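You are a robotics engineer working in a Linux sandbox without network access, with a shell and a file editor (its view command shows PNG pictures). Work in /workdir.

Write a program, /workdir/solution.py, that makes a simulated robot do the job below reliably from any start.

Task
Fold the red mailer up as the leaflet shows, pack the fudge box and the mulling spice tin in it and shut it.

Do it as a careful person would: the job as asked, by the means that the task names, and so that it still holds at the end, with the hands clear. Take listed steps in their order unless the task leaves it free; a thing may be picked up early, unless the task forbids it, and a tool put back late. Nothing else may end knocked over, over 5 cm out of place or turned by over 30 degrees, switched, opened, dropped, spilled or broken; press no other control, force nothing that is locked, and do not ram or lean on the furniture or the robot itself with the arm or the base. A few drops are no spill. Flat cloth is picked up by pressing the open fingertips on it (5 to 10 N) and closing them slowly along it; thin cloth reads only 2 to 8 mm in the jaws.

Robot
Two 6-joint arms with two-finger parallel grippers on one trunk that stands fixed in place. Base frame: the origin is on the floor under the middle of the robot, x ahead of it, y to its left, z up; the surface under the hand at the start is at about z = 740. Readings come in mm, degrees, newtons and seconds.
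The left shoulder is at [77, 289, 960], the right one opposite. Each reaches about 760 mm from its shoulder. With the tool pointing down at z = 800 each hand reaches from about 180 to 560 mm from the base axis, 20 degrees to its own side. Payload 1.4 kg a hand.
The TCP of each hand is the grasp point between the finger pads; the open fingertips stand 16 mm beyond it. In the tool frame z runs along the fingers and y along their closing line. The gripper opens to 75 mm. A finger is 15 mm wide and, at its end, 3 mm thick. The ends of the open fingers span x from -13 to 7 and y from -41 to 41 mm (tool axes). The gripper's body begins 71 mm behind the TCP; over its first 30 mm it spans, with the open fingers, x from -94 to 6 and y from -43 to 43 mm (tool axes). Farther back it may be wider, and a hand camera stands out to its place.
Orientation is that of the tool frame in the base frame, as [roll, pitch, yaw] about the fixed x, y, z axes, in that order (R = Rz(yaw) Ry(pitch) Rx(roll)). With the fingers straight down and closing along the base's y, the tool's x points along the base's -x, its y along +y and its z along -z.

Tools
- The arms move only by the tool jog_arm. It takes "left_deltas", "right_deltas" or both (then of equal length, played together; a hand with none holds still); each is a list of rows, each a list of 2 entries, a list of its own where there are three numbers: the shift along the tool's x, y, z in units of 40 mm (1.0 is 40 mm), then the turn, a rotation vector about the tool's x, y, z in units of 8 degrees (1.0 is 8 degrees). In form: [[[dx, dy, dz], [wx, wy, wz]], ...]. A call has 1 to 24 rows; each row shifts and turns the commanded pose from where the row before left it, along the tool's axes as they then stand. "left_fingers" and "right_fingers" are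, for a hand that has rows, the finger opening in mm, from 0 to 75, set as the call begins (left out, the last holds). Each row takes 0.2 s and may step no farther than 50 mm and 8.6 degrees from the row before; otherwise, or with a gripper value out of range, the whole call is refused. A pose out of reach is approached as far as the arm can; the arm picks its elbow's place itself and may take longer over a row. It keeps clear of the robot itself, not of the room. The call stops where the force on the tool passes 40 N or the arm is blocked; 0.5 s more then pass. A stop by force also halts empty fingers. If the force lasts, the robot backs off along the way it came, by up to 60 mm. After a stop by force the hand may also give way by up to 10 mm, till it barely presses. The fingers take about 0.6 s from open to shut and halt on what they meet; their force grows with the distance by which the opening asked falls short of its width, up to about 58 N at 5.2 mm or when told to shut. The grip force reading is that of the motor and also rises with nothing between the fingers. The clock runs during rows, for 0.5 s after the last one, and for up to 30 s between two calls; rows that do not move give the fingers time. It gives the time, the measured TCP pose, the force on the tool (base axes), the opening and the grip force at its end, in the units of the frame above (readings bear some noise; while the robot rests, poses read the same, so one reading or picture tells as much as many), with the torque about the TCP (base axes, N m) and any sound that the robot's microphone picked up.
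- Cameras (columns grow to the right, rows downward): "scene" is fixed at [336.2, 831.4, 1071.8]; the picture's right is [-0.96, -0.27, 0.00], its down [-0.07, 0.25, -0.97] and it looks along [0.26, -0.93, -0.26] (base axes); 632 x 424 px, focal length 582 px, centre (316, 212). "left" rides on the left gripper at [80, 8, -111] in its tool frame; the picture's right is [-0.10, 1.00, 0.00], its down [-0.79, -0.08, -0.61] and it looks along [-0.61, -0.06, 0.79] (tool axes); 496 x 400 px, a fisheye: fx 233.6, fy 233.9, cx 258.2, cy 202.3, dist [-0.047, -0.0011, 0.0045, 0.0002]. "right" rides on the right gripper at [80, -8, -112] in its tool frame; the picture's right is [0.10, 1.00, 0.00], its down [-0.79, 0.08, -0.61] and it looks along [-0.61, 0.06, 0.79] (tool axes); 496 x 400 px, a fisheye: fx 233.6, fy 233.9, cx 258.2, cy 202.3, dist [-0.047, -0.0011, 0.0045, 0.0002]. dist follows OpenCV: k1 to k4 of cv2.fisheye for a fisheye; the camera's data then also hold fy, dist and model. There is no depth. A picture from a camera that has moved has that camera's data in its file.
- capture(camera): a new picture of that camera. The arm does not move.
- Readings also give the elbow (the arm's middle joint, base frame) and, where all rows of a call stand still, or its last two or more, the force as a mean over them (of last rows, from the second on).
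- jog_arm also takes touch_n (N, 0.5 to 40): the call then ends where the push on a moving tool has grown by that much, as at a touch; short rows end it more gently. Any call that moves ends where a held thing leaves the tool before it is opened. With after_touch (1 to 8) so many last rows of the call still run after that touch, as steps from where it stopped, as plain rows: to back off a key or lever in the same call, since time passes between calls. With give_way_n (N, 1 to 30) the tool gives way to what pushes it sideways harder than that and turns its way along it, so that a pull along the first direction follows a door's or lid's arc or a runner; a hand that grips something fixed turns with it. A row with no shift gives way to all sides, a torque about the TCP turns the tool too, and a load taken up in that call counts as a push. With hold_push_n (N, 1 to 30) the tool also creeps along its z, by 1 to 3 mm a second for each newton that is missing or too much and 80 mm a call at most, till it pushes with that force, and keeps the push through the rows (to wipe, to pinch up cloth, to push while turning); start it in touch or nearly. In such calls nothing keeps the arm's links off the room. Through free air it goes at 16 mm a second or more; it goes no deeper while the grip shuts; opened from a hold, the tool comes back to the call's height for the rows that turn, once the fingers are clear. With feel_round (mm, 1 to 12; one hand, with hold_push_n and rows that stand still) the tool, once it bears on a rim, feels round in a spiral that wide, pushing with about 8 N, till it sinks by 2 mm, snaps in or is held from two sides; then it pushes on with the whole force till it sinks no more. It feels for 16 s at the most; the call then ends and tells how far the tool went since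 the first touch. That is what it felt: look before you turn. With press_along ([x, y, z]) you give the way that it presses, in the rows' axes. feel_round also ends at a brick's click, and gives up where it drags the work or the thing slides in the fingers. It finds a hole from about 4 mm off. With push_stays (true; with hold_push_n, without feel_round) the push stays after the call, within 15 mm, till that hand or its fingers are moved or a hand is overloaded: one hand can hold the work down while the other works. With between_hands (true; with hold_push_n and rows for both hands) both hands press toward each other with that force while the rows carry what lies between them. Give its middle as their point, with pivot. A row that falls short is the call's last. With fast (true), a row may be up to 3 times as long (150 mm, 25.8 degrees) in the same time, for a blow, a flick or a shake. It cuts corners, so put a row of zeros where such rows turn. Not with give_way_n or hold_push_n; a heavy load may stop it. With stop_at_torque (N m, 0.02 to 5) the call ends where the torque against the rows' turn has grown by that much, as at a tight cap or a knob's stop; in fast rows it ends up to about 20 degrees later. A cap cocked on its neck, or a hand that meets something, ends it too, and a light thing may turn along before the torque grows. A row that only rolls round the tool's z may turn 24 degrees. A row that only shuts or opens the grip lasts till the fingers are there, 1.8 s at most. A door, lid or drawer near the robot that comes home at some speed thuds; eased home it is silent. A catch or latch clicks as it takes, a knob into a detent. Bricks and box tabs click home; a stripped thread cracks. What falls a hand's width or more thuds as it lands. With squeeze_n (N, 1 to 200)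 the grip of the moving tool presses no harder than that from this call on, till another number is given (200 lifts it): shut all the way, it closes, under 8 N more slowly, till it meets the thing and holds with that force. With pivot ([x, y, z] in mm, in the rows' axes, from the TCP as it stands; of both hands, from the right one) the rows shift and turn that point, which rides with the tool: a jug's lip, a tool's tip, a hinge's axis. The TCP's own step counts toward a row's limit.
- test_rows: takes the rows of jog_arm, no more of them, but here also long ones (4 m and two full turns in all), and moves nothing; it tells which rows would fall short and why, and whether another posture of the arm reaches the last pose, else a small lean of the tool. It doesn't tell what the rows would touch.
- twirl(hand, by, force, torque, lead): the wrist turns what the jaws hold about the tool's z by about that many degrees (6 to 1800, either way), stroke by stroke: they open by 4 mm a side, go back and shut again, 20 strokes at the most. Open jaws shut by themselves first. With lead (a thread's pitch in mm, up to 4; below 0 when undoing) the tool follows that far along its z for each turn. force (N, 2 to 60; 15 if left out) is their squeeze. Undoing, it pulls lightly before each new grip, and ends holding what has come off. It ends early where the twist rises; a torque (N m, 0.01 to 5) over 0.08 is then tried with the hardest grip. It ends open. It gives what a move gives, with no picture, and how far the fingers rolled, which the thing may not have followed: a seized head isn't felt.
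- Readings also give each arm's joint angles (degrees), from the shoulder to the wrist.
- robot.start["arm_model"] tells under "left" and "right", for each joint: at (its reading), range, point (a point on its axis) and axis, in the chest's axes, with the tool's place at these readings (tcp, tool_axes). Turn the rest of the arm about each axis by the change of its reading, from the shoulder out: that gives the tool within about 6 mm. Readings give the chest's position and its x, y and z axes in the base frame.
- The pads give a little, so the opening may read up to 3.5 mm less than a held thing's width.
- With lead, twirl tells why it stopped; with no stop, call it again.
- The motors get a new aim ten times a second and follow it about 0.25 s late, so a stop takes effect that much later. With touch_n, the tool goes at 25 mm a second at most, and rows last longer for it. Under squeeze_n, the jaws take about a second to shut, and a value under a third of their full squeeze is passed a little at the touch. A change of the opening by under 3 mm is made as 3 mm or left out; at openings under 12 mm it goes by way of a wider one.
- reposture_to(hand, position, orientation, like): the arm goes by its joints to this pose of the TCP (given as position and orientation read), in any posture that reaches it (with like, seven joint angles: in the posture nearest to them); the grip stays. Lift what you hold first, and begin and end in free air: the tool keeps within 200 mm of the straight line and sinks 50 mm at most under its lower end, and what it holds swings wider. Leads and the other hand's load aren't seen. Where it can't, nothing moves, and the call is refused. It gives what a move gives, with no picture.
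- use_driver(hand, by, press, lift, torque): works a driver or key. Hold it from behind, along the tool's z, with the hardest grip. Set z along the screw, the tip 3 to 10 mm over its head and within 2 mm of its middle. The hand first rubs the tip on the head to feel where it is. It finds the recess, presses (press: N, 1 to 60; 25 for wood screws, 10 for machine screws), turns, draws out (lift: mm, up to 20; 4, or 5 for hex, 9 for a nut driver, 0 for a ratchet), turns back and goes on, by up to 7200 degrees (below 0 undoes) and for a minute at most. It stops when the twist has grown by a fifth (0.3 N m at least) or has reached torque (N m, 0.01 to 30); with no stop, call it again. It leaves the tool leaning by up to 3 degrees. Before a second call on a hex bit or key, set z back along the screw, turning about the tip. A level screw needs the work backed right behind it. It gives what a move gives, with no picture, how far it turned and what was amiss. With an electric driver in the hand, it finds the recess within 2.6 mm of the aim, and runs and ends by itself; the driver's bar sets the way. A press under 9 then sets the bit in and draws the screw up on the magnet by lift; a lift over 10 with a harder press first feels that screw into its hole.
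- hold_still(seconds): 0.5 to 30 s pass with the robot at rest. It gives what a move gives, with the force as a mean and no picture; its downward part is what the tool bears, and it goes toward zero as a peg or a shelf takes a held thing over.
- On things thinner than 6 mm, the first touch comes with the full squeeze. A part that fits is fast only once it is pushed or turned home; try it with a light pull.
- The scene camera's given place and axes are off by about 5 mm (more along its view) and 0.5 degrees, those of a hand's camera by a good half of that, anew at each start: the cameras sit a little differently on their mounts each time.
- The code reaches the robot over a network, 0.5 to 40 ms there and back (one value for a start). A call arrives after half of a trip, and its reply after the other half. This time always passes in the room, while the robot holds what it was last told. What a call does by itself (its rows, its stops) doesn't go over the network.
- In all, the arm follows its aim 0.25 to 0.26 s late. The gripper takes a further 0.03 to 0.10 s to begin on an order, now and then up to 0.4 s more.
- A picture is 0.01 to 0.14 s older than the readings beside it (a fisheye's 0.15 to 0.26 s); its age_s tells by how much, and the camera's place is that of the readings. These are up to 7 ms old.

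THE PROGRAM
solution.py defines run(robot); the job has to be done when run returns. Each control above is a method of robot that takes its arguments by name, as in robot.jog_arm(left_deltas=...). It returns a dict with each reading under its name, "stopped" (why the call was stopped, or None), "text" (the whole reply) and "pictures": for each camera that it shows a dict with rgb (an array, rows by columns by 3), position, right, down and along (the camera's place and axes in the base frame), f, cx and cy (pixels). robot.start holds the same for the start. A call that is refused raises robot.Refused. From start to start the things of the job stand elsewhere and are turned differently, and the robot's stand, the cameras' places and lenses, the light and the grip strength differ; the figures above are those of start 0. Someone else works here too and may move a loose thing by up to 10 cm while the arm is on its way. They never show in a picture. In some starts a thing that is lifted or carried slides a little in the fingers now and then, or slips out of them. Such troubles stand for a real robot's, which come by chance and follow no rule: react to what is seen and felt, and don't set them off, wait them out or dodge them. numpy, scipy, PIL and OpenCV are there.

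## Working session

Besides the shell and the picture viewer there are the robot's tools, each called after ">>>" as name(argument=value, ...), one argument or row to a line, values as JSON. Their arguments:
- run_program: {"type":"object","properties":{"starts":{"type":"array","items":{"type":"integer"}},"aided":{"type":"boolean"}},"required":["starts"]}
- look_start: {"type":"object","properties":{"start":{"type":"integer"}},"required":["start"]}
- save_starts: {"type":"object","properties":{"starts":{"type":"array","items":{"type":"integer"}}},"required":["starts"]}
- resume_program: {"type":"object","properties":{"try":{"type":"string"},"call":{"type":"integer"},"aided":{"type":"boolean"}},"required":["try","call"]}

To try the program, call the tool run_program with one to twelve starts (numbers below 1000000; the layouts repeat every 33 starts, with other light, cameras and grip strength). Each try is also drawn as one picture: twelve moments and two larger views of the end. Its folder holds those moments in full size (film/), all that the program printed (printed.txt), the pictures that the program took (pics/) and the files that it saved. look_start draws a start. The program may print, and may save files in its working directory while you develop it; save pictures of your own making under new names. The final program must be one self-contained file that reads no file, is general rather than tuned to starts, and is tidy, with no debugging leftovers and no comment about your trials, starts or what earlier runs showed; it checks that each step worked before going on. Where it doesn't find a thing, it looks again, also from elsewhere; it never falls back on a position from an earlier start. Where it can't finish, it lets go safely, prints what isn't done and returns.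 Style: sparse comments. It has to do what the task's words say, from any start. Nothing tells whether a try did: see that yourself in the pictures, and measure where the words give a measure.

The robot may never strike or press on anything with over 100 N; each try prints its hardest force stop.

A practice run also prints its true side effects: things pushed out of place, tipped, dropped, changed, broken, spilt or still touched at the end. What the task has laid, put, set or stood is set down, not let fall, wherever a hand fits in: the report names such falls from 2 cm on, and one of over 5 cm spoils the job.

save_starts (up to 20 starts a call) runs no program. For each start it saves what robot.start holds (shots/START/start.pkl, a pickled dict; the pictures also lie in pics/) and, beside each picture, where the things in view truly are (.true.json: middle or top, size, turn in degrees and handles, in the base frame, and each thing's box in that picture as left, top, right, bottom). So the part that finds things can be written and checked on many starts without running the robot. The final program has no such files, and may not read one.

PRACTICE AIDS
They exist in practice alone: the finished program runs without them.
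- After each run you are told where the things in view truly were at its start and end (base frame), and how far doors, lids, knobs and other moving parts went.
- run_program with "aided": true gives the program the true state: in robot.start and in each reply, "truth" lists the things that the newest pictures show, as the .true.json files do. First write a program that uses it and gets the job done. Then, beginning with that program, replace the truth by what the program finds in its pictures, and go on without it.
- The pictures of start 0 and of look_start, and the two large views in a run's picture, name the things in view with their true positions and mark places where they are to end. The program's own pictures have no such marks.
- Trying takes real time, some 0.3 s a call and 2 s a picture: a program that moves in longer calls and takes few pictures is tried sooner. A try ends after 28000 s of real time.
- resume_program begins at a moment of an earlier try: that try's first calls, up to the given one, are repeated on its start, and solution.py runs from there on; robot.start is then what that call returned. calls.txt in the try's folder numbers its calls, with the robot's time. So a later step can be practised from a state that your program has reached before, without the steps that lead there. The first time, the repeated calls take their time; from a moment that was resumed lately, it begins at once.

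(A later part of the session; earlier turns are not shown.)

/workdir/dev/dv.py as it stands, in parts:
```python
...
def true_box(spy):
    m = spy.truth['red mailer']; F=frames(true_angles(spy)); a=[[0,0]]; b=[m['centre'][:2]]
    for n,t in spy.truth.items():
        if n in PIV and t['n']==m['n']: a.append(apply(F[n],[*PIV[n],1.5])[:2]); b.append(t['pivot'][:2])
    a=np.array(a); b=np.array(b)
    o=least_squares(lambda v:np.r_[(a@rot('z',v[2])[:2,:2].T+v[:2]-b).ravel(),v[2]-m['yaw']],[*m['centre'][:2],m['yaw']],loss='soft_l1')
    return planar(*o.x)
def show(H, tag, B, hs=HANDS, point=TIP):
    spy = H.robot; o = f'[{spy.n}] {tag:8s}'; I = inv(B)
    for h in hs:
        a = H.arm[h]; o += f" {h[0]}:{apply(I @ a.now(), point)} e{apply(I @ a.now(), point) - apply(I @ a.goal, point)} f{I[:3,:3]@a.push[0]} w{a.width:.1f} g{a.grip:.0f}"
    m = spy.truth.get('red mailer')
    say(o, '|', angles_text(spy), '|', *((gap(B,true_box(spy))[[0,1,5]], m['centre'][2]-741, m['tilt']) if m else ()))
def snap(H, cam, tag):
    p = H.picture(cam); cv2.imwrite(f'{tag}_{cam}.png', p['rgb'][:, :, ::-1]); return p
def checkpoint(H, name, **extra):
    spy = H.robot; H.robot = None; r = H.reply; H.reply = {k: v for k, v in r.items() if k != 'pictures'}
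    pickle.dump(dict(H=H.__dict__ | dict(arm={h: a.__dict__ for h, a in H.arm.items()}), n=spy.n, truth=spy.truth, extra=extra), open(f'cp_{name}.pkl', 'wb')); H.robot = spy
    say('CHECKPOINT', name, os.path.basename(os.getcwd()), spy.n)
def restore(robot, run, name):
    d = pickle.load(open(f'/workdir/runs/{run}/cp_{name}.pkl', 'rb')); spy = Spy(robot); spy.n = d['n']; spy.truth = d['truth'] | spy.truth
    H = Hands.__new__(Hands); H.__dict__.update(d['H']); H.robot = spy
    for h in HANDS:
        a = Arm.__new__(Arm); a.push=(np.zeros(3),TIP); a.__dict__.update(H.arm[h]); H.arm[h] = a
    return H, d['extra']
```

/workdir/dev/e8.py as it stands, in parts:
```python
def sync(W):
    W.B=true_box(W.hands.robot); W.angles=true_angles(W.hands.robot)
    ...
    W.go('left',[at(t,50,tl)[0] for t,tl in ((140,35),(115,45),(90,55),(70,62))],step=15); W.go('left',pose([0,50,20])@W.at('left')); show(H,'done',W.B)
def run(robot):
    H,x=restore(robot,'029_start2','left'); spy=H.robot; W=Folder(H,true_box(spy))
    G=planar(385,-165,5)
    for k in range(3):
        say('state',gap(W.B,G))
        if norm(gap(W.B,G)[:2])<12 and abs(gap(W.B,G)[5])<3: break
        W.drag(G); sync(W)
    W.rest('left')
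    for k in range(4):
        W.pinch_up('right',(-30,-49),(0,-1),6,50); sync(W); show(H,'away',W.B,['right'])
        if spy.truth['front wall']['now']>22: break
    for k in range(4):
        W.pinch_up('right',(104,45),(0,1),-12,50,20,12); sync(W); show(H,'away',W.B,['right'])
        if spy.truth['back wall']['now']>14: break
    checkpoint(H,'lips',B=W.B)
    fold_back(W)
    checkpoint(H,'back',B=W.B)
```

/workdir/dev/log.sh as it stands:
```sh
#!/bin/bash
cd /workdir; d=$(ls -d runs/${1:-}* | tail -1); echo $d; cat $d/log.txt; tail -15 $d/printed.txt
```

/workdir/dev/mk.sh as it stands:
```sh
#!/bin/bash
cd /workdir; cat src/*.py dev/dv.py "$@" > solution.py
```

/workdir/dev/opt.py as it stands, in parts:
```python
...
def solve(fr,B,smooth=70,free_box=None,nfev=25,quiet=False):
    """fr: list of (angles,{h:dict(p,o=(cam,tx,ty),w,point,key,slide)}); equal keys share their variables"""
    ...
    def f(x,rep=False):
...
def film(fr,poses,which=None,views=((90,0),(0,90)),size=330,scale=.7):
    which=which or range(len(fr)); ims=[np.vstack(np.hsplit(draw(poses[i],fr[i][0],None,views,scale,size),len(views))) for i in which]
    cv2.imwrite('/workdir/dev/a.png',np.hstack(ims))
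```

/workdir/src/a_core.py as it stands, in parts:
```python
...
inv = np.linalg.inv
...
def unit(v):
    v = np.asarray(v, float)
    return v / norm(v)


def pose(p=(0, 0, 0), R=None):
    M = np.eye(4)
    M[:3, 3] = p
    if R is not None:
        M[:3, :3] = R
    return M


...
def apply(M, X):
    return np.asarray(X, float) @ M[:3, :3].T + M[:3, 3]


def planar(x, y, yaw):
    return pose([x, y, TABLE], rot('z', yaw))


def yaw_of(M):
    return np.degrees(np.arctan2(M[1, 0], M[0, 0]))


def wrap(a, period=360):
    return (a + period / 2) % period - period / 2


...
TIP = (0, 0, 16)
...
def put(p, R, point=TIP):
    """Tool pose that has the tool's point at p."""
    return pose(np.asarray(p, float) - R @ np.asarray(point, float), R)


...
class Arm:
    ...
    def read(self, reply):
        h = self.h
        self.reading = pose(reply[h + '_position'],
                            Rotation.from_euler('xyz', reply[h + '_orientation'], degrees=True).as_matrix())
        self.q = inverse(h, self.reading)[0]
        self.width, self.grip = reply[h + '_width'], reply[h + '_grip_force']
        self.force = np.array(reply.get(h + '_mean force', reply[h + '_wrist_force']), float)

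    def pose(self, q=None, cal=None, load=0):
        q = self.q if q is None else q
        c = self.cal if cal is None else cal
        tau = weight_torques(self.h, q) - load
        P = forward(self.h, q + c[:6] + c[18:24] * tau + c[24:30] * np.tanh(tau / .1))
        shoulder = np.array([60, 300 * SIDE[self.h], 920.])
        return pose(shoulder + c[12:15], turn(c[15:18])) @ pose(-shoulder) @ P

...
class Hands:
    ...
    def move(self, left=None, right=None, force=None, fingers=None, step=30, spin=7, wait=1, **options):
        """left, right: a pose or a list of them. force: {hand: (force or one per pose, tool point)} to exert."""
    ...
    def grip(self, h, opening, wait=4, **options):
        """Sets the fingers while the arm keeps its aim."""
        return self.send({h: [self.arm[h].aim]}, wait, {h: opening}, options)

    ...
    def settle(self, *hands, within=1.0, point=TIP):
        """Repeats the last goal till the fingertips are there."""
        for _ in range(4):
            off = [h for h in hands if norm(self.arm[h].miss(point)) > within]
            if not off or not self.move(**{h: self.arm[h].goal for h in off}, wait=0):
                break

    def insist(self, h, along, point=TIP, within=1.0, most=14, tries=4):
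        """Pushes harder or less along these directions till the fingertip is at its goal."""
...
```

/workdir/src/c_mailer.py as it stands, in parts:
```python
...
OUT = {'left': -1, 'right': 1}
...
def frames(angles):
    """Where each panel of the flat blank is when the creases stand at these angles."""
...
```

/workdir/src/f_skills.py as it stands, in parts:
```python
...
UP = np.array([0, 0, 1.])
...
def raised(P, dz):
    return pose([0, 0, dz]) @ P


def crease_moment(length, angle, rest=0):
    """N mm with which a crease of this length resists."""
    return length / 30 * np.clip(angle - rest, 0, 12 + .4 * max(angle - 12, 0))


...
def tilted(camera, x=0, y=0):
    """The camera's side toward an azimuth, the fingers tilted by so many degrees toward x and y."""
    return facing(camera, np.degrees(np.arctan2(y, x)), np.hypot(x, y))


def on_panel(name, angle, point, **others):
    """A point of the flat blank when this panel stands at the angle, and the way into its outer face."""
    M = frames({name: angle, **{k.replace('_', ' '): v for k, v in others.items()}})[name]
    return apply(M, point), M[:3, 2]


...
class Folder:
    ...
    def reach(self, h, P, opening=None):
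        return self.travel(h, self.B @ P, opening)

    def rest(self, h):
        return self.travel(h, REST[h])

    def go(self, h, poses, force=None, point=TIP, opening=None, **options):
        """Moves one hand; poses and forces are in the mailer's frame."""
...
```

>>> resume_program(
  try="029_start2",
  call=56,
  aided=true,
)

```text
start 2: the program ran to its end; ended at 214 s after 66 calls; force stops 0; side effects: none; picture: runs/030_start2/film.png
truly, at the start (base frame, mm): red mailer middle [394.0, 55.0, 741.0], turned -88.0 degrees; fudge box middle [485.0, 322.0, 749.0], turned 28.0 degrees; red mailer inside top [398.0, 55.0, 743.0], turned -88.0 degrees; mulling spice tin middle [320.0, -296.0, 749.0], turned -126.0 degrees; red mailer right front ear middle [312.0, -63.0, 741.0], turned to -0.0 degrees (shut 90.0, open 0.0); red mailer right inner wall middle [402.0, -139.0, 741.0], turned to 0.0 degrees (shut 90.0, open 0.0); red mailer right wall top middle [401.0, -105.0, 741.0], turned to 0.0 degrees (shut 90.0, open 0.0); red mailer right outer wall middle [399.0, -70.0, 741.0], turned to -0.0 degrees (shut 90.0, open 0.0); red mailer front wall middle [306.0, 51.0, 741.0], turned to 0.0 degrees (shut 90.0, open 0.0); red mailer right back ear middle [485.0, -56.0, 741.0], turned to 0.0 degrees (shut 90.0, open 0.0); red mailer back wall middle [482.0, 59.0, 741.0], turned to -0.0 degrees (shut 90.0, open 0.0); red mailer right lid wing middle [573.0, -43.0, 741.0], turned to 0.0 degrees (shut 90.0, open 0.0); red mailer left front ear middle [303.0, 166.0, 741.0], turned to -0.0 degrees (shut 90.0, open 0.0); red mailer left outer wall middle [389.0, 180.0, 741.0], turned to -0.0 degrees (shut 90.0, open 0.0); red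 mailer lid middle [568.0, 62.0, 741.0], turned to -0.0 degrees (shut 90.0, open 0.0); red mailer left inner wall middle [386.0, 249.0, 741.0], turned to 0.0 degrees (shut 90.0, open 0.0)
truly, at the end (base frame, mm): red mailer middle [383.0, -185.0, 741.0], turned 8.0 degrees; fudge box middle [399.0, 430.0, 749.0], turned 1.0 degrees; red mailer inside top [382.0, -181.0, 743.0], turned 8.0 degrees; mulling spice tin middle [404.0, -431.0, 749.0], turned -179.0 degrees; red mailer lid middle [373.0, -112.0, 858.0], turned to 0.5 degrees (shut 90.0, open 0.0); red mailer back wall middle [375.0, -124.0, 773.0], turned to 81.4 degrees (shut 90.0, open 0.0); red mailer front wall middle [394.0, -267.0, 758.0], turned to 32.4 degrees (shut 90.0, open 0.0); red mailer left lid wing middle [269.0, -126.0, 859.0], turned to -0.0 degrees (shut 90.0, open 0.0); red mailer right lid wing middle [477.0, -97.0, 859.0], turned to 0.0 degrees (shut 90.0, open 0.0); red mailer tuck flap middle [371.0, -100.0, 940.0], turned to 0.3 degrees (shut 90.0, open 0.0); red mailer left front ear middle [280.0, -281.0, 758.0], turned to 0.4 degrees (shut 90.0, open 0.0); red mailer left back ear middle [261.0, -138.0, 771.0], turned to -4.0 degrees (shut 90.0, open 0.0); red mailer right back ear middle [488.0, -107.0, 771.0], turned to -4.0 degrees (shut 90.0, open 0.0); red mailer right front ear middle [508.0, -250.0, 758.0], turned to 0.0 degrees (shut 90.0, open 0.0); red mailer left outer wall middle [259.0, -201.0, 742.0], turned to 0.0 degrees (shut 90.0, open 0.0); red mailer right outer wall middle [507.0, -168.0, 742.0], turned to 0.0 degrees (shut 90.0, open 0.0)
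truly, parts that move: red mailer right front ear turns from 90 (shut) to 0 (open) degrees: -0 at the start, -0 to -0 on the way, 0 at the end; red mailer right inner wall turns from 90 (shut) to 0 (open) degrees: 0 at the start, 0 to 1 on the way, 1 at the end; red mailer right wall top turns from 90 (shut) to 0 (open) degrees: 0 at the start, 0 to 1.1 on the way, 1 at the end; red mailer right outer wall turns from 90 (shut) to 0 (open) degrees: -0 at the start, -0 to 0.4 on the way, 0 at the end; red mailer front wall turns from 90 (shut) to 0 (open) degrees: 0 at the start, 0 to 71.3 on the way, 32.4 at the end; red mailer right back ear turns from 90 (shut) to 0 (open) degrees: 0 at the start, -17.5 to 7.6 on the way, -4 at the end; red mailer back wall turns from 90 (shut) to 0 (open) degrees: -0 at the start, -0 to 144.3 on the way, 81.4 at the end; red mailer right lid wing turns from 90 (shut) to 0 (open) degrees: 0 at the start, 0 to 0.1 on the way, 0 at the end
```

```bash
cd /workdir; dev/log.sh | cut -c1-250
```

```text
runs/030_start2
state [  8.8 -74.6   0.    0.    0.    6.7]
drag [-106  185] [114 -86] 4 of 4
[61] dragged  l:[-106.6  186.3    3.2] e[-0.6  1.3  0.2] f[-1.1 -4.3 -8. ] w0.0 g44 r:[115.  -86.4   5.8] e[ 1.  -0.4  2.8] f[ 0.7 -4.3 -8. ] w0.0 g40 |  | [ 0.4 14.  -1.3] 1.0 0
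state [  0.  -14.    0.    0.    0.    1.3]
drag [-106  185] [114 -86] 2 of 2
[67] dragged  l:[-107.3  187.9    3.1] e[-1.3  2.9  0.1] f[-1.2 -4.2 -8. ] w0.0 g45 r:[114.2 -86.    6. ] e[0.2 0.  3. ] f[ 0.6 -4.4 -8. ] w0.0 g39 |  | [ 0.3  3.  -0.2] 1.0 0
state [ 0.  -2.8  0.   0.   0.   0.2]
[76] pinched  r:[-29.5 -53.    5.1] e[0.5 0.5 1.7] f[  0.   0. -18.] w65.9 g15 |  | [ 0.  -2.1  0.1] 1.0 0
[77] rolled   r:[-29.7 -51.8  -0.2] e[-0.2  1.3 -3.8] f[  0.   0. -18.] w45.9 g0 | F=20 | [ 0.2 -0.7  0.1] 1.0 0
[78] away     r:[-24.6 -74.3  74.6] e[ 4.8 -0.5  4.6] f[0. 0. 0.] w74.8 g0 | F=18 | [0. 0. 0.] 0.0 0
[86] pinched  r:[-29.9 -54.9   5.1] e[0.1 0.5 1.8] f[  0.   0. -18.] w62.1 g10 | F=18 | [-0.1 -3.3  0.1] 1.0 0
[87] rolled   r:[-29.2 -56.9   5.3] e[ 0.7 -1.9  1.7] f[  0.   0. -18.] w55.4 g9 | F=71 | [-0.1 -3.2  0.1] 0.0 0
[88] away     r:[-25.5 -74.7  76.6] e[ 4.  -1.2  2.5] f[0. 0. 0.] w75.1 g0 | F=33 | [0. 0. 0.] 1.0 0
[97] pinched  r:[106.   50.2   5.9] e[2.  2.7 1.8] f[  0.   0. -20.] w69.9 g11 | F=33 | [0.1 1.8 0.2] 1.0 0
[98] rolled   r:[106.1  53.    4.2] e[ 0.   2.8 -0. ] f[  0.   0. -20.] w55.9 g10 | B=50 F=33 rbe=8 | [-0.1 -0.6  0.1] 1.0 0
[99] away     r:[108.7  75.   79.8] e[-1.6  3.5  3.5] f[0. 0. 0.] w74.8 g0 | B=18 F=33 ri=1 rt=1 | [0. 0. 0.] 18.0 18
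CHECKPOINT lips 030_start2 99
[105] under    l:[ -1.3 247.4  44.7] e[-1.3 -0.8 -0. ] f[0. 0. 0.] w0.0 g45 r:[ -1.9 -28.9   6.5] e[-1.9  1.1  3.1] f[  0.   0. -16.] w0.0 g45 | B=18 F=32 ri=1? rt=1? | [-0.1 -3.9 -0.3] 0.0 0
[106] b34      l:[ -1.2 211.8 101.4] e[-1.2 -0.6  0.1] f[-0.  -0.3  0.4] w0.0 g45 r:[ -1.9 -28.9   6.5] e[-1.9  1.1  3.1] f[  0.   0. -16.] w0.0 g44 | B=31 F=32 L=2 ri=1? rt=1? | [-0.2 -3.9 -0.2] 0.0 0
[107] b43      l:[ -1.3 155.6  88.7] e[-1.3  0.9  1.9] f[-0.  -0.8  0.8] w0.0 g45 r:[ -1.9 -28.9   6.5] e[-1.9  1.1  3.1] f[  0.   0. -16.] w0.0 g44 | B=39 F=32 L=4 ri=1? rt=1? | [-0.3 -3.8 -0.2] 0.0 0
[108] b54      l:[ -1.1 103.   55.9] e[-1.1  1.7  0.5] f[ 0.  -2.   1.5] w0.0 g45 r:[ -1.9 -28.9   6.5] e[-1.9  1.1  3.1] f[  0.   0. -16.] w0.0 g44 | B=50 F=32 L=3 ri=1? rt=1? | [-0.2 -3.9 -0.2] 0.0 0
[109] b72      l:[-0.6 72.1 59.8] e[-0.6 -4.8 10.2] f[ 0.  -4.   1.3] w0.0 g45 r:[ -1.9 -28.9   6.4] e[-1.9  1.1  3. ] f[  0.   0. -16.] w0.0 g45 | B=75 F=32 L=1 ri=1? rt=1? | [-0.1 -3.9 -0.2] 0.0 0
[110] b90      l:[-0.3 52.4 62.9] e[-0.3 -8.6 11.4] f[-0.  -5.2  0. ] w0.0 g45 r:[ -1.9 -28.8   6.4] e[-1.9  1.2  3. ] f[  0.   0. -16.] w0.0 g45 | B=93 F=32 L=1 ri=1? rt=1? | [-0.1 -3.9 -0.3] 0.0 0
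[111] b110     l:[-0.7 33.4 58.7] e[ -0.7 -10.3   8.6] f[ 0.  -5.8 -2.1] w0.0 g44 r:[ -1.9 -28.8   6.4] e[-1.9  1.2  3. ] f[  0.   0. -16.] w0.0 g44 | B=111 F=32 L=1 ri=1? rt=1? | [-0.3 -3.8 -0.2] 0.0 0
[112] b127     l:[-0.9 18.2 50.7] e[ -0.9 -11.8   6.6] f[ 0.  -5.6 -4.2] w0.0 g45 r:[ -1.9 -28.8   6.4] e[-1.9  1.2  3. ] f[  0.   0. -16.] w0.0 g44 | B=127 F=32 L=1 ri=1? rt=1? | [-0.3 -3.8 -0.2] 0.0 0
[113] left     l:[-1.3 18.  50.6] e[ -1.3 -12.    6.4] f[ 0.  -5.6 -4.2] w0.0 g45 r:[  -4.9 -181.6   81. ] e[ 2.4 -1.7 -4.4] f[0. 0. 0.] w0.0 g44 | B=127 F=32 L=1 ri=1? rt=1? | [-0.4 -4.7 -0.2] 0.0 0
[114] b145     l:[-3.2 10.7 36.4] e[-3.2 -7.4  2.5] f[-0.  -4.5 -6.4] w0.0 g44 r:[  -4.9 -181.5   81. ] e[ 2.4 -1.6 -4.4] f[0. 0. 0.] w0.0 g46 | B=136 F=32 lbe=-2 L=1 rbe=-2 ri=1? rt=1? | [ -0.4 -12.6   0.4] 0.0 0
[115] b162     l:[-2.9  4.2 31.3] e[-2.9 -6.2 10.1] f[ 0.  -2.7 -8.2] w0.0 g45 r:[  -4.9 -181.6   81. ] e[ 2.4 -1.7 -4.4] f[0. 0. 0.] w0.0 g44 | B=139 F=32 lbe=-6 rbe=-6 ri=1? rt=1? | [  1.  -19.5   1.1] 0.0 0
[119] insist   l:[-2.8  1.3 29.1] e[-2.8 -9.   7.9] f[  0.   -4.3 -13.3] w0.0 g44 r:[  -4.8 -181.7   80.9] e[ 2.5 -1.8 -4.5] f[0. 0. 0.] w0.0 g44 | B=144 F=32 lbe=-18 rbe=-18 ri=1? rt=1? | [  0.8 -19.4   1.2] 0.0 0
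[122] done     l:[ -1.  126.2  66.5] e[-1.7 -0.1 -0.5] f[0. 0. 0.] w0.0 g44 r:[  -4.7 -181.8   80.9] e[ 2.6 -1.9 -4.5] f[0. 0. 0.] w0.0 g45 | B=81 F=32 lbe=-4 rbe=-4 ri=1? rt=1? | [  1.2 -24.    1.3] 0.0 0
CHECKPOINT back 030_start2 122
```

```bash
cd /workdir
python3 - <<'EOF'
s=open('dev/e8.py').read().split('def run(')[0]
s+='''
def fold_front(W,peak=150):
    H=W.hands; t0=W.angles['front wall']; tb=W.angles['back wall']
    p,n=on_panel('back wall',tb,(10,56.5+12,-4)); S=put(p,tilted(180,3,-50))
    W.reach('left',pose([0,25,10])@S,0); W.go('left',S,step=10)
    R=tilted(180,0,10); edge=on_panel('front wall',t0,(0,-120,0))[0]
    W.reach('right',put([25,edge[1]-22,60],R),0); W.go('right',put([25,edge[1]-16,min(edge[2]-12,40)],R)); show(H,'ready',W.B)
    def push(t,p,r):
        n=on_panel('front wall',t,(0,0,0))[1]; f=n*crease_moment(180,t,t0)/r
        if t<90: f=np.array([0,crease_moment(180,t,t0)/(r*np.sin(np.radians(t))),0])
        P=put([25,*p],R); stop=np.array([0,-f[1] if t<140 else 0,0])
        H.move(left=W.B@S,right=W.B@P,force={'right':(W.B[:3,:3]@f,TIP),'left':(W.B[:3,:3]@stop,TIP)},step=12); show(H,'f%d'%t,W.B); return f
    for t,p,r in ((45,(-98,24),62),(60,(-82,32),60),(90,(-61,45),50),(120,(-36,44),50),(135,(-25,38),50),(peak,on_panel('front wall',peak,(0,-56.5-50,-3))[0][1:],50)):
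        if t>t0+8: f=push(t,p,r)
    H.insist('right',W.B[:3,:3]@unit(f),most=18); show(H,'insist',W.B); snap(H,'scene','front')
    W.go('right',[put([25,*p],R) for p in ((-30,42),(-62,52),(-90,60),(-100,90))],step=15)
    W.go('left',pose([0,40,25])@S); show(H,'done',W.B)
'''
open('dev/walls.py','w').write(s)
EOF
cat > dev/e9.py <<'EOF'
def run(robot):
    H,x=restore(robot,'030_start2','back'); spy=H.robot; W=Folder(H,true_box(spy)); sync(W)
    fold_front(W); sync(W)
    checkpoint(H,'walls',B=W.B)
EOF
dev/mk.sh dev/flat.py dev/walls.py dev/e9.py
```

```text
(no output)
```

>>> resume_program(
  try="030_start2",
  call=122,
  aided=true,
)

```text
start 2: the program ran to its end; ended at 233 s after 15 calls; force stops 0; side effects: none; picture: runs/031_start2/film.png
truly, at the start (base frame, mm): red mailer middle [394.0, 55.0, 741.0], turned -88.0 degrees; fudge box middle [485.0, 322.0, 749.0], turned 28.0 degrees; red mailer inside top [398.0, 55.0, 743.0], turned -88.0 degrees; mulling spice tin middle [320.0, -296.0, 749.0], turned -126.0 degrees; red mailer right front ear middle [312.0, -63.0, 741.0], turned to -0.0 degrees (shut 90.0, open 0.0); red mailer right inner wall middle [402.0, -139.0, 741.0], turned to 0.0 degrees (shut 90.0, open 0.0); red mailer right wall top middle [401.0, -105.0, 741.0], turned to 0.0 degrees (shut 90.0, open 0.0); red mailer right outer wall middle [399.0, -70.0, 741.0], turned to -0.0 degrees (shut 90.0, open 0.0); red mailer front wall middle [306.0, 51.0, 741.0], turned to 0.0 degrees (shut 90.0, open 0.0); red mailer right back ear middle [485.0, -56.0, 741.0], turned to 0.0 degrees (shut 90.0, open 0.0); red mailer back wall middle [482.0, 59.0, 741.0], turned to -0.0 degrees (shut 90.0, open 0.0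); red mailer right lid wing middle [573.0, -43.0, 741.0], turned to 0.0 degrees (shut 90.0, open 0.0); red mailer left front ear middle [303.0, 166.0, 741.0], turned to -0.0 degrees (shut 90.0, open 0.0); red mailer left outer wall middle [389.0, 180.0, 741.0], turned to -0.0 degrees (shut 90.0, open 0.0); red mailer lid middle [568.0, 62.0, 741.0], turned to -0.0 degrees (shut 90.0, open 0.0); red mailer left inner wall middle [386.0, 249.0, 741.0], turned to 0.0 degrees (shut 90.0, open 0.0)
truly, at the end (base frame, mm): red mailer middle [382.0, -186.0, 741.0], turned 9.0 degrees; fudge box middle [399.0, 430.0, 749.0], turned 1.0 degrees; red mailer inside top [382.0, -182.0, 743.0], turned 9.0 degrees; mulling spice tin middle [404.0, -431.0, 749.0], turned -179.0 degrees; red mailer back wall middle [372.0, -126.0, 773.0], turned to 81.2 degrees (shut 90.0, open 0.0); red mailer lid middle [370.0, -112.0, 858.0], turned to -0.8 degrees (shut 90.0, open 0.0); red mailer front wall middle [393.0, -248.0, 772.0], turned to 78.0 degrees (shut 90.0, open 0.0); red mailer right back ear middle [486.0, -105.0, 771.0], turned to -4.0 degrees (shut 90.0, open 0.0); red mailer right lid wing middle [474.0, -95.0, 858.0], turned to 0.0 degrees (shut 90.0, open 0.0); red mailer left back ear middle [259.0, -143.0, 771.0], turned to -4.0 degrees (shut 90.0, open 0.0); red mailer left lid wing middle [266.0, -129.0, 858.0], turned to -0.0 degrees (shut 90.0, open 0.0); red mailer tuck flap middle [368.0, -99.0, 940.0], turned to -0.0 degrees (shut 90.0, open 0.0); red mailer left front ear middle [279.0, -267.0, 771.0], turned to -0.7 degrees (shut 90.0, open 0.0); red mailer right outer wall middle [506.0, -166.0, 741.0], turned to -0.0 degrees (shut 90.0, open 0.0); red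 mailer left outer wall middle [259.0, -207.0, 742.0], turned to 0.0 degrees (shut 90.0, open 0.0); red mailer right wall top middle [540.0, -160.0, 742.0], turned to 0.9 degrees (shut 90.0, open 0.0)
truly, parts that move: red mailer right front ear turns from 90 (shut) to 0 (open) degrees: -0 at the start, -8.6 to -0 on the way, -0.7 at the end; red mailer right inner wall turns from 90 (shut) to 0 (open) degrees: 0 at the start, 0 to 1 on the way, 1 at the end; red mailer right wall top turns from 90 (shut) to 0 (open) degrees: 0 at the start, 0 to 1.1 on the way, 0.9 at the end; red mailer right outer wall turns from 90 (shut) to 0 (open) degrees: -0 at the start, -0 to 0.4 on the way, -0 at the end; red mailer front wall turns from 90 (shut) to 0 (open) degrees: 0 at the start, 0 to 140.9 on the way, 78 at the end; red mailer right back ear turns from 90 (shut) to 0 (open) degrees: 0 at the start, -17.5 to 7.6 on the way, -4 at the end; red mailer back wall turns from 90 (shut) to 0 (open) degrees: -0 at the start, -0 to 144.3 on the way, 81.2 at the end; red mailer right lid wing turns from 90 (shut) to 0 (open) degrees: 0 at the start, 0 to 0.1 on the way, 0 at the end
```

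```bash
cd /workdir; dev/log.sh | cut -c1-250
```

```text
runs/031_start2
[126] ready    l:[ 9.  64.5 11.9] e[-1.   0.8 -0.6] f[0. 0. 0.] w0.0 g45 r:[  24.8 -125.6   22.2] e[-0.2  1.3 -0. ] f[0. 0. 0.] w0.0 g45 | B=81 F=32 lbe=-4 rbe=-4 ri=1? rt=1 | [0. 0. 0.] 0.0 0
[127] f45      l:[ 9.3 61.4 14.8] e[-0.7 -2.3  2.3] f[-0.  -1.7  0. ] w0.0 g44 r:[  28.5 -101.4   29.3] e[ 3.5 -3.4  5.3] f[0.  1.7 0. ] w0.0 g45 | B=95 F=40 lbe=-4 rbe=-4 ri=1? rt=1 | [-0.1  2.4  1.9] 0.0 0
[128] f60      l:[ 8.8 63.2 14. ] e[-1.2 -0.5  1.5] f[-0.  -3.2  0. ] w0.0 g45 r:[ 27.4 -88.9  37.5] e[ 2.4 -6.9  5.5] f[0.  3.2 0. ] w0.0 g45 | B=106 F=51 lbe=-4 rbe=-4 ri=1? rt=1 | [-1.4  7.   2.6] 0.0 0
[129] f90      l:[10.3 62.  15.4] e[ 0.3 -1.7  2.9] f[-0.  -5.2  0. ] w0.0 g44 r:[ 26.8 -55.6  51.2] e[1.8 5.4 6.2] f[0.  5.2 0. ] w0.0 g44 | B=116 F=84 lbe=-4 rbe=-4 ri=1? rt=1? | [-1.2  9.   3.2] 1.0 0
[130] f120     l:[10.6 60.6 16.6] e[ 0.6 -3.1  4.1] f[-0.  -5.7  0. ] w0.0 g44 r:[ 25.5 -29.8  45.4] e[0.5 6.2 1.4] f[ 0.   5.7 -3.3] w0.0 g44 | B=118 F=114 lbe=-4 rbe=-4 ri=1? rt=1 | [-1.1  8.9  3.4] 1.0 1
[131] f135     l:[10.4 60.4 16.9] e[ 0.4 -3.4  4.4] f[-0.  -5.2  0. ] w0.0 g44 r:[ 24.7 -18.9  34.6] e[-0.3  6.1 -3.4] f[ 0.   5.2 -5.2] w0.0 g45 | B=116 F=134 lbe=-4 L=-2 rbe=-4 ri=1? rt=1 | [-1.   8.1  3.5] 0.0 0
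[132] f150     l:[ 9.8 60.6 17.4] e[-0.2 -3.1  4.8] f[0. 0. 0.] w0.0 g45 r:[ 24.3 -16.   32.5] e[-0.7 -0.5  2.1] f[ 0.  4. -7.] w0.0 g44 | B=114 F=138 lbe=-4 lfe=-4 L=-2 rbe=-4 rfe=-4 ri=1? rt=1 | [-1.1  8.2  3.5] 0.0 0
[134] insist   l:[ 9.7 60.8 17.3] e[-0.3 -3.   4.7] f[0. 0. 0.] w0.0 g44 r:[ 24.4 -15.1  30.9] e[-0.6  0.3  0.5] f[ 0.   4.8 -8.3] w0.0 g45 | B=114 F=141 lbe=-4 lfe=-8 L=-2 rbe=-4 rfe=-8 ri=1? rt=1 | [-1.   8.2  3.5] 0.0 0
[137] done     l:[ 10.1 104.2  37. ] e[ 0.1  0.5 -0.5] f[0. 0. 0.] w0.0 g44 r:[  26.  -102.    90.4] e[ 1.  -2.   0.4] f[0. 0. 0.] w0.0 g44 | B=81 F=78 lbe=-4 lfe=-1 L=-1 rbe=-4 rfe=-1 ri=1? rt=1? | [-0.8 -1.4  1.5] 0.0 0
CHECKPOINT walls 031_start2 137
```

```bash
cd /workdir
cat > dev/p7.py <<'EOF'
exec(open('/workdir/dev/opt.py').read())
W0={'front wall':85,'back wall':81}
def holder(A):
    p,n=on_panel('front wall',A['front wall'],(-40,-56.5-38,1.5))
    return dict(p=p,o=(180,25,0),key='hold',w=3,near=75,keep=np.array([3,60,3]),slide=[(15,0,0)])
def ear(which):
    fr=[]; s=-1 if which=='front' else 1; name=f'right {which} ear'
    guess={'front':[(-90,-10,10),(-90,-15,10),(-90,-20,0),(-90,-15,-10),(-90,-10,-12)],'back':[(-90,-45,0),(-110,-45,10),(-140,-30,20),(-150,-10,30),(-150,0,35)]}[which]
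    for t,o in zip((-12,40,85,125,157),guess):
        A=dict(W0); A[name]=t
        if which=='back': A['right front ear']=88
        p=apply(frames(A)[name],(132,s*(56.5+(35 if s<0 else 18)),-4.5))
        fr.append((A,{'right':dict(p=p,o=o,near=15 if (s>0 and t>100) else 20),'left':holder(A)}))
    return fr
def side():
    fr=[]; A0=dict(W0,**{'right front ear':88,'right back ear':88})
    for (a,b,c),r,w,o in (((12,3,3),45,0,(-90,-60,0)),((40,12,12),42,0,(-90,-65,10)),((65,28,26),42,0,(-90,-50,15)),((88,45,42),38,45,(-90,-30,20)),((88,70,65),38,42,(-90,-10,25)),((90,90,88),42,10,(-90,0,25))):
        A=dict(A0,**{'right outer wall':a,'right wall top':b,'right inner wall':c})
        p=apply(frames(A)['right inner wall'],(163.1+r,-10,-3))
        fr.append((A,{'right':dict(p=p,o=o,w=w,point=(0,w/2,16),near=55,keep=np.array([5,30,100]),slide=[(0,10,0)]),'left':holder(A)}))
    return fr
if __name__=='__main__':
    B=(430,0,-90); ims=[]
    for fr in (ear('front'),ear('back'),side()):
        c,x,poses=solve(fr,B)
        film(fr,poses,[0,1,2,3,-1],views=((0,0),(0,90)),size=290,scale=.62); ims.append(cv2.imread('/workdir/dev/a.png'))
    cv2.imwrite('/workdir/dev/a.png',np.vstack(ims[1:]))
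EOF
python3 dev/p7.py
```

```text
cost 0.22 box [430.   0. -90.]
0 r p[130. -74.  35.] o[-88. -25.  16.]  | l p[-40. -60.  39.] o[180.  25.   0.]  
1 r p[126. -37.  38.] o[-87. -25.  15.]  | l p[-40. -60.  39.] o[180.  25.   0.]  
2 r p[100. -18.  40.] o[-88. -29.  18.] b14 | l p[-40. -60.  39.] o[180.  25.   0.]  
3 r p[ 71. -22.  40.] o[-94. -42.  16.] b12 f3 | l p[-40. -60.  39.] o[180.  25.   0.]  
4 r p[ 54. -38.  38.] o[-96. -35.   2.] b10 f2 | l p[-40. -60.  39.] o[180.  25.   0.]  
cost 1.46 box [430.   0. -90.]
0 r p[130.  74.  17.] o[-86. -65.   3.] f2 t9 | l p[-41. -60.  39.] o[180.  42.   0.]  
1 r p[126.  37.  23.] o[-114.  -47.    4.] f3 t14 | l p[-41. -60.  39.] o[180.  42.   0.]  
2 r p[100.  19.  26.] o[-138.  -31.   18.]  | l p[-41. -60.  39.] o[180.  42.   0.]  
3 r p[71. 22. 25.] o[-155.  -15.   23.] b9 f3 | l p[-41. -60.  39.] o[180.  42.   0.]  other 26
4 r p[54. 38. 23.] o[-121.   10.   45.] b8 | l p[-41. -60.  39.] o[180.  42.   0.]  other 24
cost 0.13 box [430.   0. -90.]
0 r p[206. -10.  26.] o[-90. -60.   9.]  | l p[-40. -60.  39.] o[180.  27.   0.]  
1 r p[168. -10.  83.] o[-90. -62.  13.]  | l p[-40. -60.  39.] o[180.  27.   0.]  
2 r p[103. -10. 104.] o[-90. -49.  18.]  | l p[-40. -60.  39.] o[180.  27.   0.]  
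3 r p[ 53. -10.  77.] o[-90. -30.  25.]  | l p[-40. -60.  39.] o[180.  27.   0.]  
4 r p[ 58. -10.  44.] o[-90. -12.  26.]  | l p[-40. -60.  39.] o[180.  27.   0.]  
5 r p[ 81. -10.  23.] o[-90.  -4.  25.]  | l p[-40. -60.  39.] o[180.  27.   0.]  
```

View /workdir/dev/a.png

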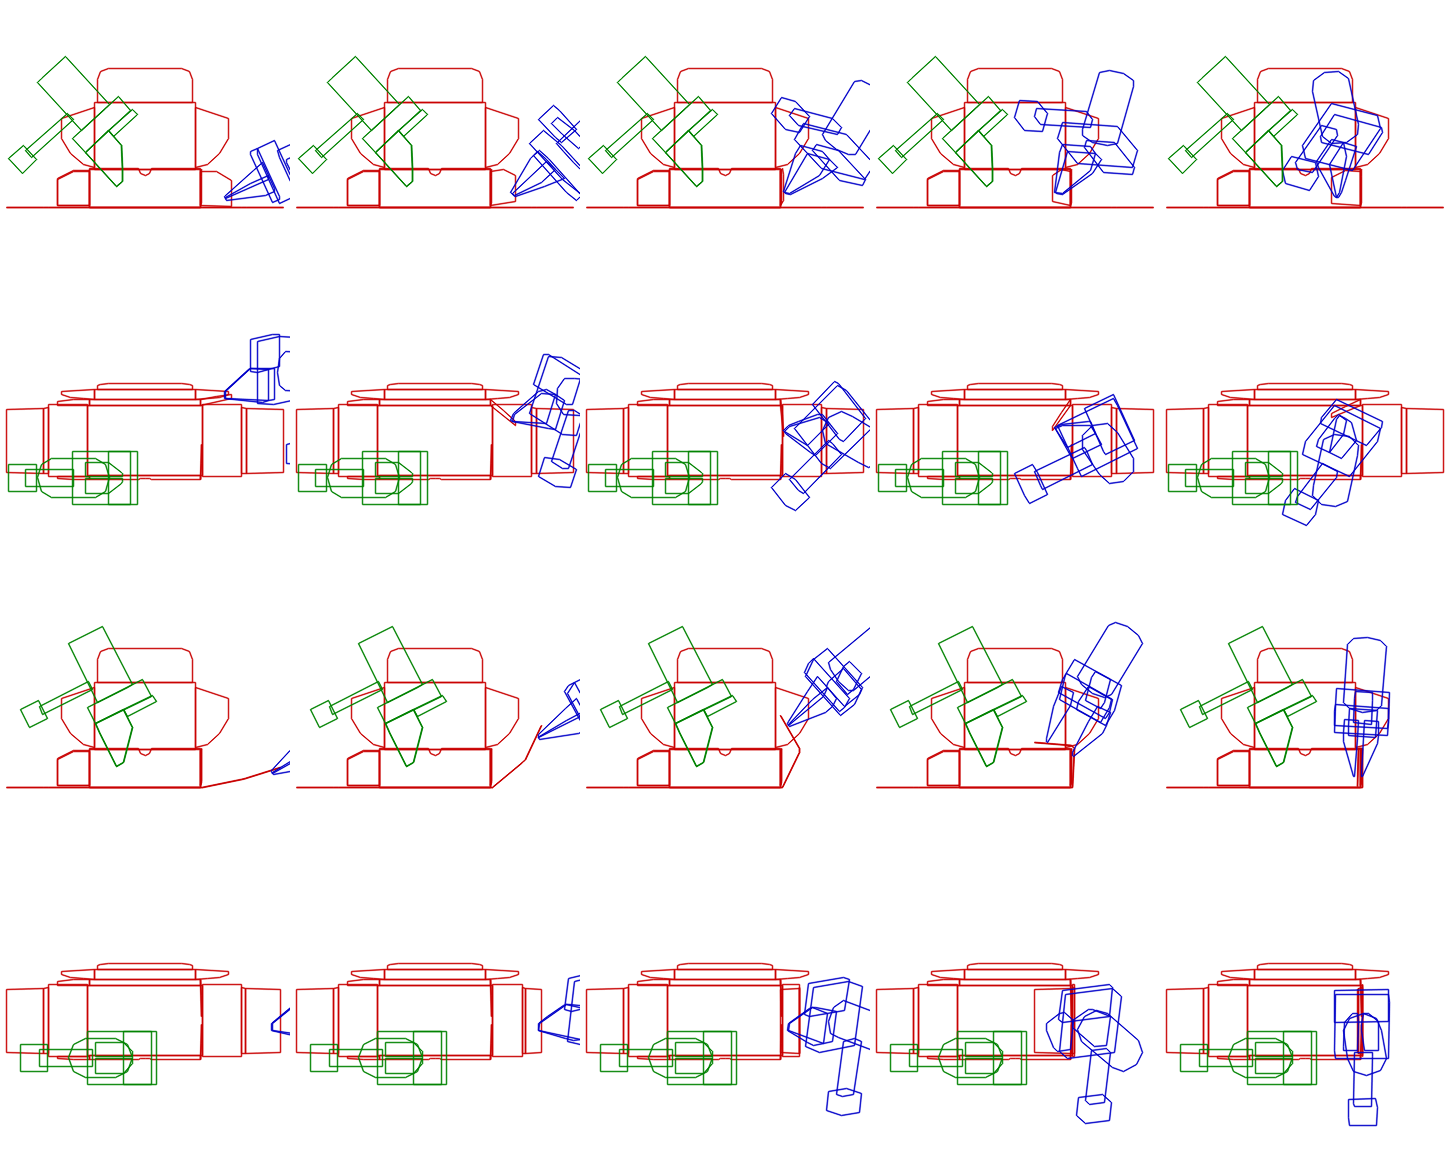

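```bash
cd /workdir; cat > dev/sides.py <<'EOF'


def wall_grasp(x,camera,leaning,angle,depth=36):
    M=frames({'front wall':angle})['front wall']@inv(frames({'front wall':90})['front wall'])
    return M@put([x,-56.5,1.5+depth],tilted(camera,leaning,0))
def take_wall(W,h,x,camera,leaning):
    H=W.hands; P=wall_grasp(x,camera,leaning,W.angles['front wall'])
    up=-frames(W.angles)['front wall'][:3,1]
    W.reach(h,pose(45*up)@P,36); W.go(h,P,step=15); H.settle(h); H.grip(h,0,wait=7,squeeze_n=30); show(H,'took',W.B,[h])
    W.held=(x,camera,leaning)
def carry(W,h,G,angle):
    H=W.hands; B=W.B; P=wall_grasp(*W.held,angle); by=wrap(yaw_of(G)-yaw_of(B))
    H.move(**{h:[planar(*(B[:2,3]+(G-B)[:2,3]*t),yaw_of(B)+by*t)@P for t in np.linspace(0,1,9)]},step=25,spin=6); H.settle(h); W.B=G; show(H,'carried',G,[h])
def drop_wall(W,h):
    H=W.hands; W.go(h,inv(W.B)@H.arm[h].goal); H.grip(h,40,squeeze_n=200); W.go(h,[raised(W.at(h),z) for z in (40,70)])
def mirrored(s,p,o,point=TIP):
    return put([s*p[0],p[1],p[2]],tilted(o[0] if s>0 else 180-o[0],s*o[1],o[2]),point)
EAR_WAY={'front':(35,[(-12,(-88,-25,16)),(40,(-88,-25,15)),(85,(-88,-29,18)),(125,(-94,-38,16)),(157,(-96,-35,2))]),
         'back':(18,[(-14,(-86,-63,3)),(40,(-114,-47,4)),(85,(-135,-31,18)),(125,(-145,-15,25)),(157,(-135,5,38))])}
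def fold_ear(W,side,which,peak=157):
    H=W.hands; s=OUT[side]; name=f'{side} {which} ear'; r,keys=EAR_WAY[which]; y=(56.5+r)*(1 if which=='back' else -1)
    def at(t,force=True):
        o=[np.interp(t,[k[0] for k in keys],[k[1][i] for k in keys]) for i in range(3)]
        M=frames({**W.angles,name:t})[name]; P=mirrored(s,(0,0,0),o); P=put(apply(M,(s*130,y,-4)),P[:3,:3])
        return P,M[:3,2]*crease_moment(55,t,W.angles.get(name,0))/40
    t0=W.angles.get(name,0)-12
    P=at(t0)[0]; W.reach(side,P@pose([0,0,-55]),0); W.go(side,P); show(H,'ready',W.B)
    for t in (15,40,65,85,105,125,142,peak):
        P,f=at(t); W.go(side,P,force=f,step=12); show(H,'e%d'%t,W.B,[side])
    H.insist(side,W.B[:3,:3]@unit(f),most=6); show(H,'insist',W.B); snap(H,'scene',which)
    P=at(peak-8)[0]; W.go(side,[P,raised(P,25),raised(P,60)],step=15); show(H,'done',W.B)
EOF
cat > dev/e10.py <<'EOF'
def run(robot):
    H,x=restore(robot,'031_start2','walls'); spy=H.robot; W=Folder(H,true_box(spy)); sync(W)
    W.rest('left')
    take_wall(W,'right',20,180,0); carry(W,'right',planar(420,-20,-50),80); drop_wall(W,'right'); sync(W); W.rest('right')
    take_wall(W,'left',-40,180,35); carry(W,'left',planar(430,0,-90),85); W.go('left',inv(W.B)@H.arm['left'].goal,force=-6*UP); sync(W)
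    checkpoint(H,'away',B=W.B)
    fold_ear(W,'right','back'); sync(W)
    fold_ear(W,'right','front'); sync(W)
    checkpoint(H,'rears',B=W.B)
EOF
dev/mk.sh dev/flat.py dev/walls.py dev/sides.py dev/e10.py
```

```text
(no output)
```

>>> resume_program(
  try="031_start2",
  call=137,
  aided=true,
)

```text
start 2: the program ran to its end; ended at 309 s after 55 calls; force stops 0; side effects: gift box front is still touched; picture: runs/032_start2/film.png
truly, at the start (base frame, mm): red mailer middle [394.0, 55.0, 741.0], turned -88.0 degrees; fudge box middle [485.0, 322.0, 749.0], turned 28.0 degrees; red mailer inside top [398.0, 55.0, 743.0], turned -88.0 degrees; mulling spice tin middle [320.0, -296.0, 749.0], turned -126.0 degrees; red mailer right front ear middle [312.0, -63.0, 741.0], turned to -0.0 degrees (shut 90.0, open 0.0); red mailer right inner wall middle [402.0, -139.0, 741.0], turned to 0.0 degrees (shut 90.0, open 0.0); red mailer right wall top middle [401.0, -105.0, 741.0], turned to 0.0 degrees (shut 90.0, open 0.0); red mailer right outer wall middle [399.0, -70.0, 741.0], turned to -0.0 degrees (shut 90.0, open 0.0); red mailer front wall middle [306.0, 51.0, 741.0], turned to 0.0 degrees (shut 90.0, open 0.0); red mailer right back ear middle [485.0, -56.0, 741.0], turned to 0.0 degrees (shut 90.0, open 0.0); red mailer back wall middle [482.0, 59.0, 741.0], turned to -0.0 degrees (shut 90.0, open 0.0); red mailer right lid wing middle [573.0, -43.0, 741.0], turned to 0.0 degrees (shut 90.0, open 0.0); red mailer left front ear middle [303.0, 166.0, 741.0], turned to -0.0 degrees (shut 90.0, open 0.0); red mailer left outer wall middle [389.0, 180.0, 741.0], turned to -0.0 degrees (shut 90.0, open 0.0); red mailer lid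 middle [568.0, 62.0, 741.0], turned to -0.0 degrees (shut 90.0, open 0.0); red mailer left inner wall middle [386.0, 249.0, 741.0], turned to 0.0 degrees (shut 90.0, open 0.0)
truly, at the end (base frame, mm): red mailer middle [434.0, 1.0, 742.0], turned -89.0 degrees; fudge box middle [399.0, 430.0, 749.0], turned 1.0 degrees; red mailer inside top [438.0, 1.0, 743.0], turned -89.0 degrees; mulling spice tin middle [404.0, -431.0, 749.0], turned -179.0 degrees; red mailer front wall middle [374.0, 0.0, 773.0], turned to 83.8 degrees (shut 90.0, open 0.0); red mailer left front ear middle [372.0, 115.0, 771.0], turned to -0.7 degrees (shut 90.0, open 0.0); red mailer right front ear middle [400.0, -88.0, 774.0], turned to 93.7 degrees (shut 90.0, open 0.0); red mailer left outer wall middle [432.0, 126.0, 742.0], turned to 0.5 degrees (shut 90.0, open 0.0); red mailer right back ear middle [483.0, -90.0, 780.0], turned to 85.7 degrees (shut 90.0, open 0.0); red mailer right outer wall middle [435.0, -124.0, 742.0], turned to 0.4 degrees (shut 90.0, open 0.0); red mailer left wall top middle [431.0, 161.0, 742.0], turned to -0.1 degrees (shut 90.0, open 0.0); red mailer back wall middle [504.0, 2.0, 770.0], turned to 63.2 degrees (shut 90.0, open 0.0); red mailer right wall top middle [436.0, -159.0, 742.0], turned to 0.9 degrees (shut 90.0, open 0.0); red mailer left back ear middle [504.0, 117.0, 768.0], turned to -4.0 degrees (shut 90.0, open 0.0); red mailer right lid wing middle [546.0, -103.0, 847.0], turned to 0.0 degrees (shut 90.0, open 0.0); red mailer lid middle [544.0, 3.0, 846.0], turned to -1.0 degrees (shut 90.0, open 0.0)
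truly, parts that move: red mailer right front ear turns from 90 (shut) to 0 (open) degrees: -0 at the start, -8.6 to 172 on the way, 93.7 at the end; red mailer right inner wall turns from 90 (shut) to 0 (open) degrees: 0 at the start, 0 to 0.9 on the way, 0.9 at the end; red mailer right wall top turns from 90 (shut) to 0 (open) degrees: 0 at the start, 0 to 1 on the way, 0.9 at the end; red mailer right outer wall turns from 90 (shut) to 0 (open) degrees: -0 at the start, -0 to 0.4 on the way, 0.4 at the end; red mailer front wall turns from 90 (shut) to 0 (open) degrees: 0 at the start, 0 to 140.9 on the way, 83.8 at the end; red mailer right back ear turns from 90 (shut) to 0 (open) degrees: 0 at the start, -4 to 163.8 on the way, 85.7 at the end; red mailer back wall turns from 90 (shut) to 0 (open) degrees: -0 at the start, -0 to 117.5 on the way, 63.2 at the end; red mailer right lid wing turns from 90 (shut) to 0 (open) degrees: 0 at the start, 0 to 0 on the way, 0 at the end
```

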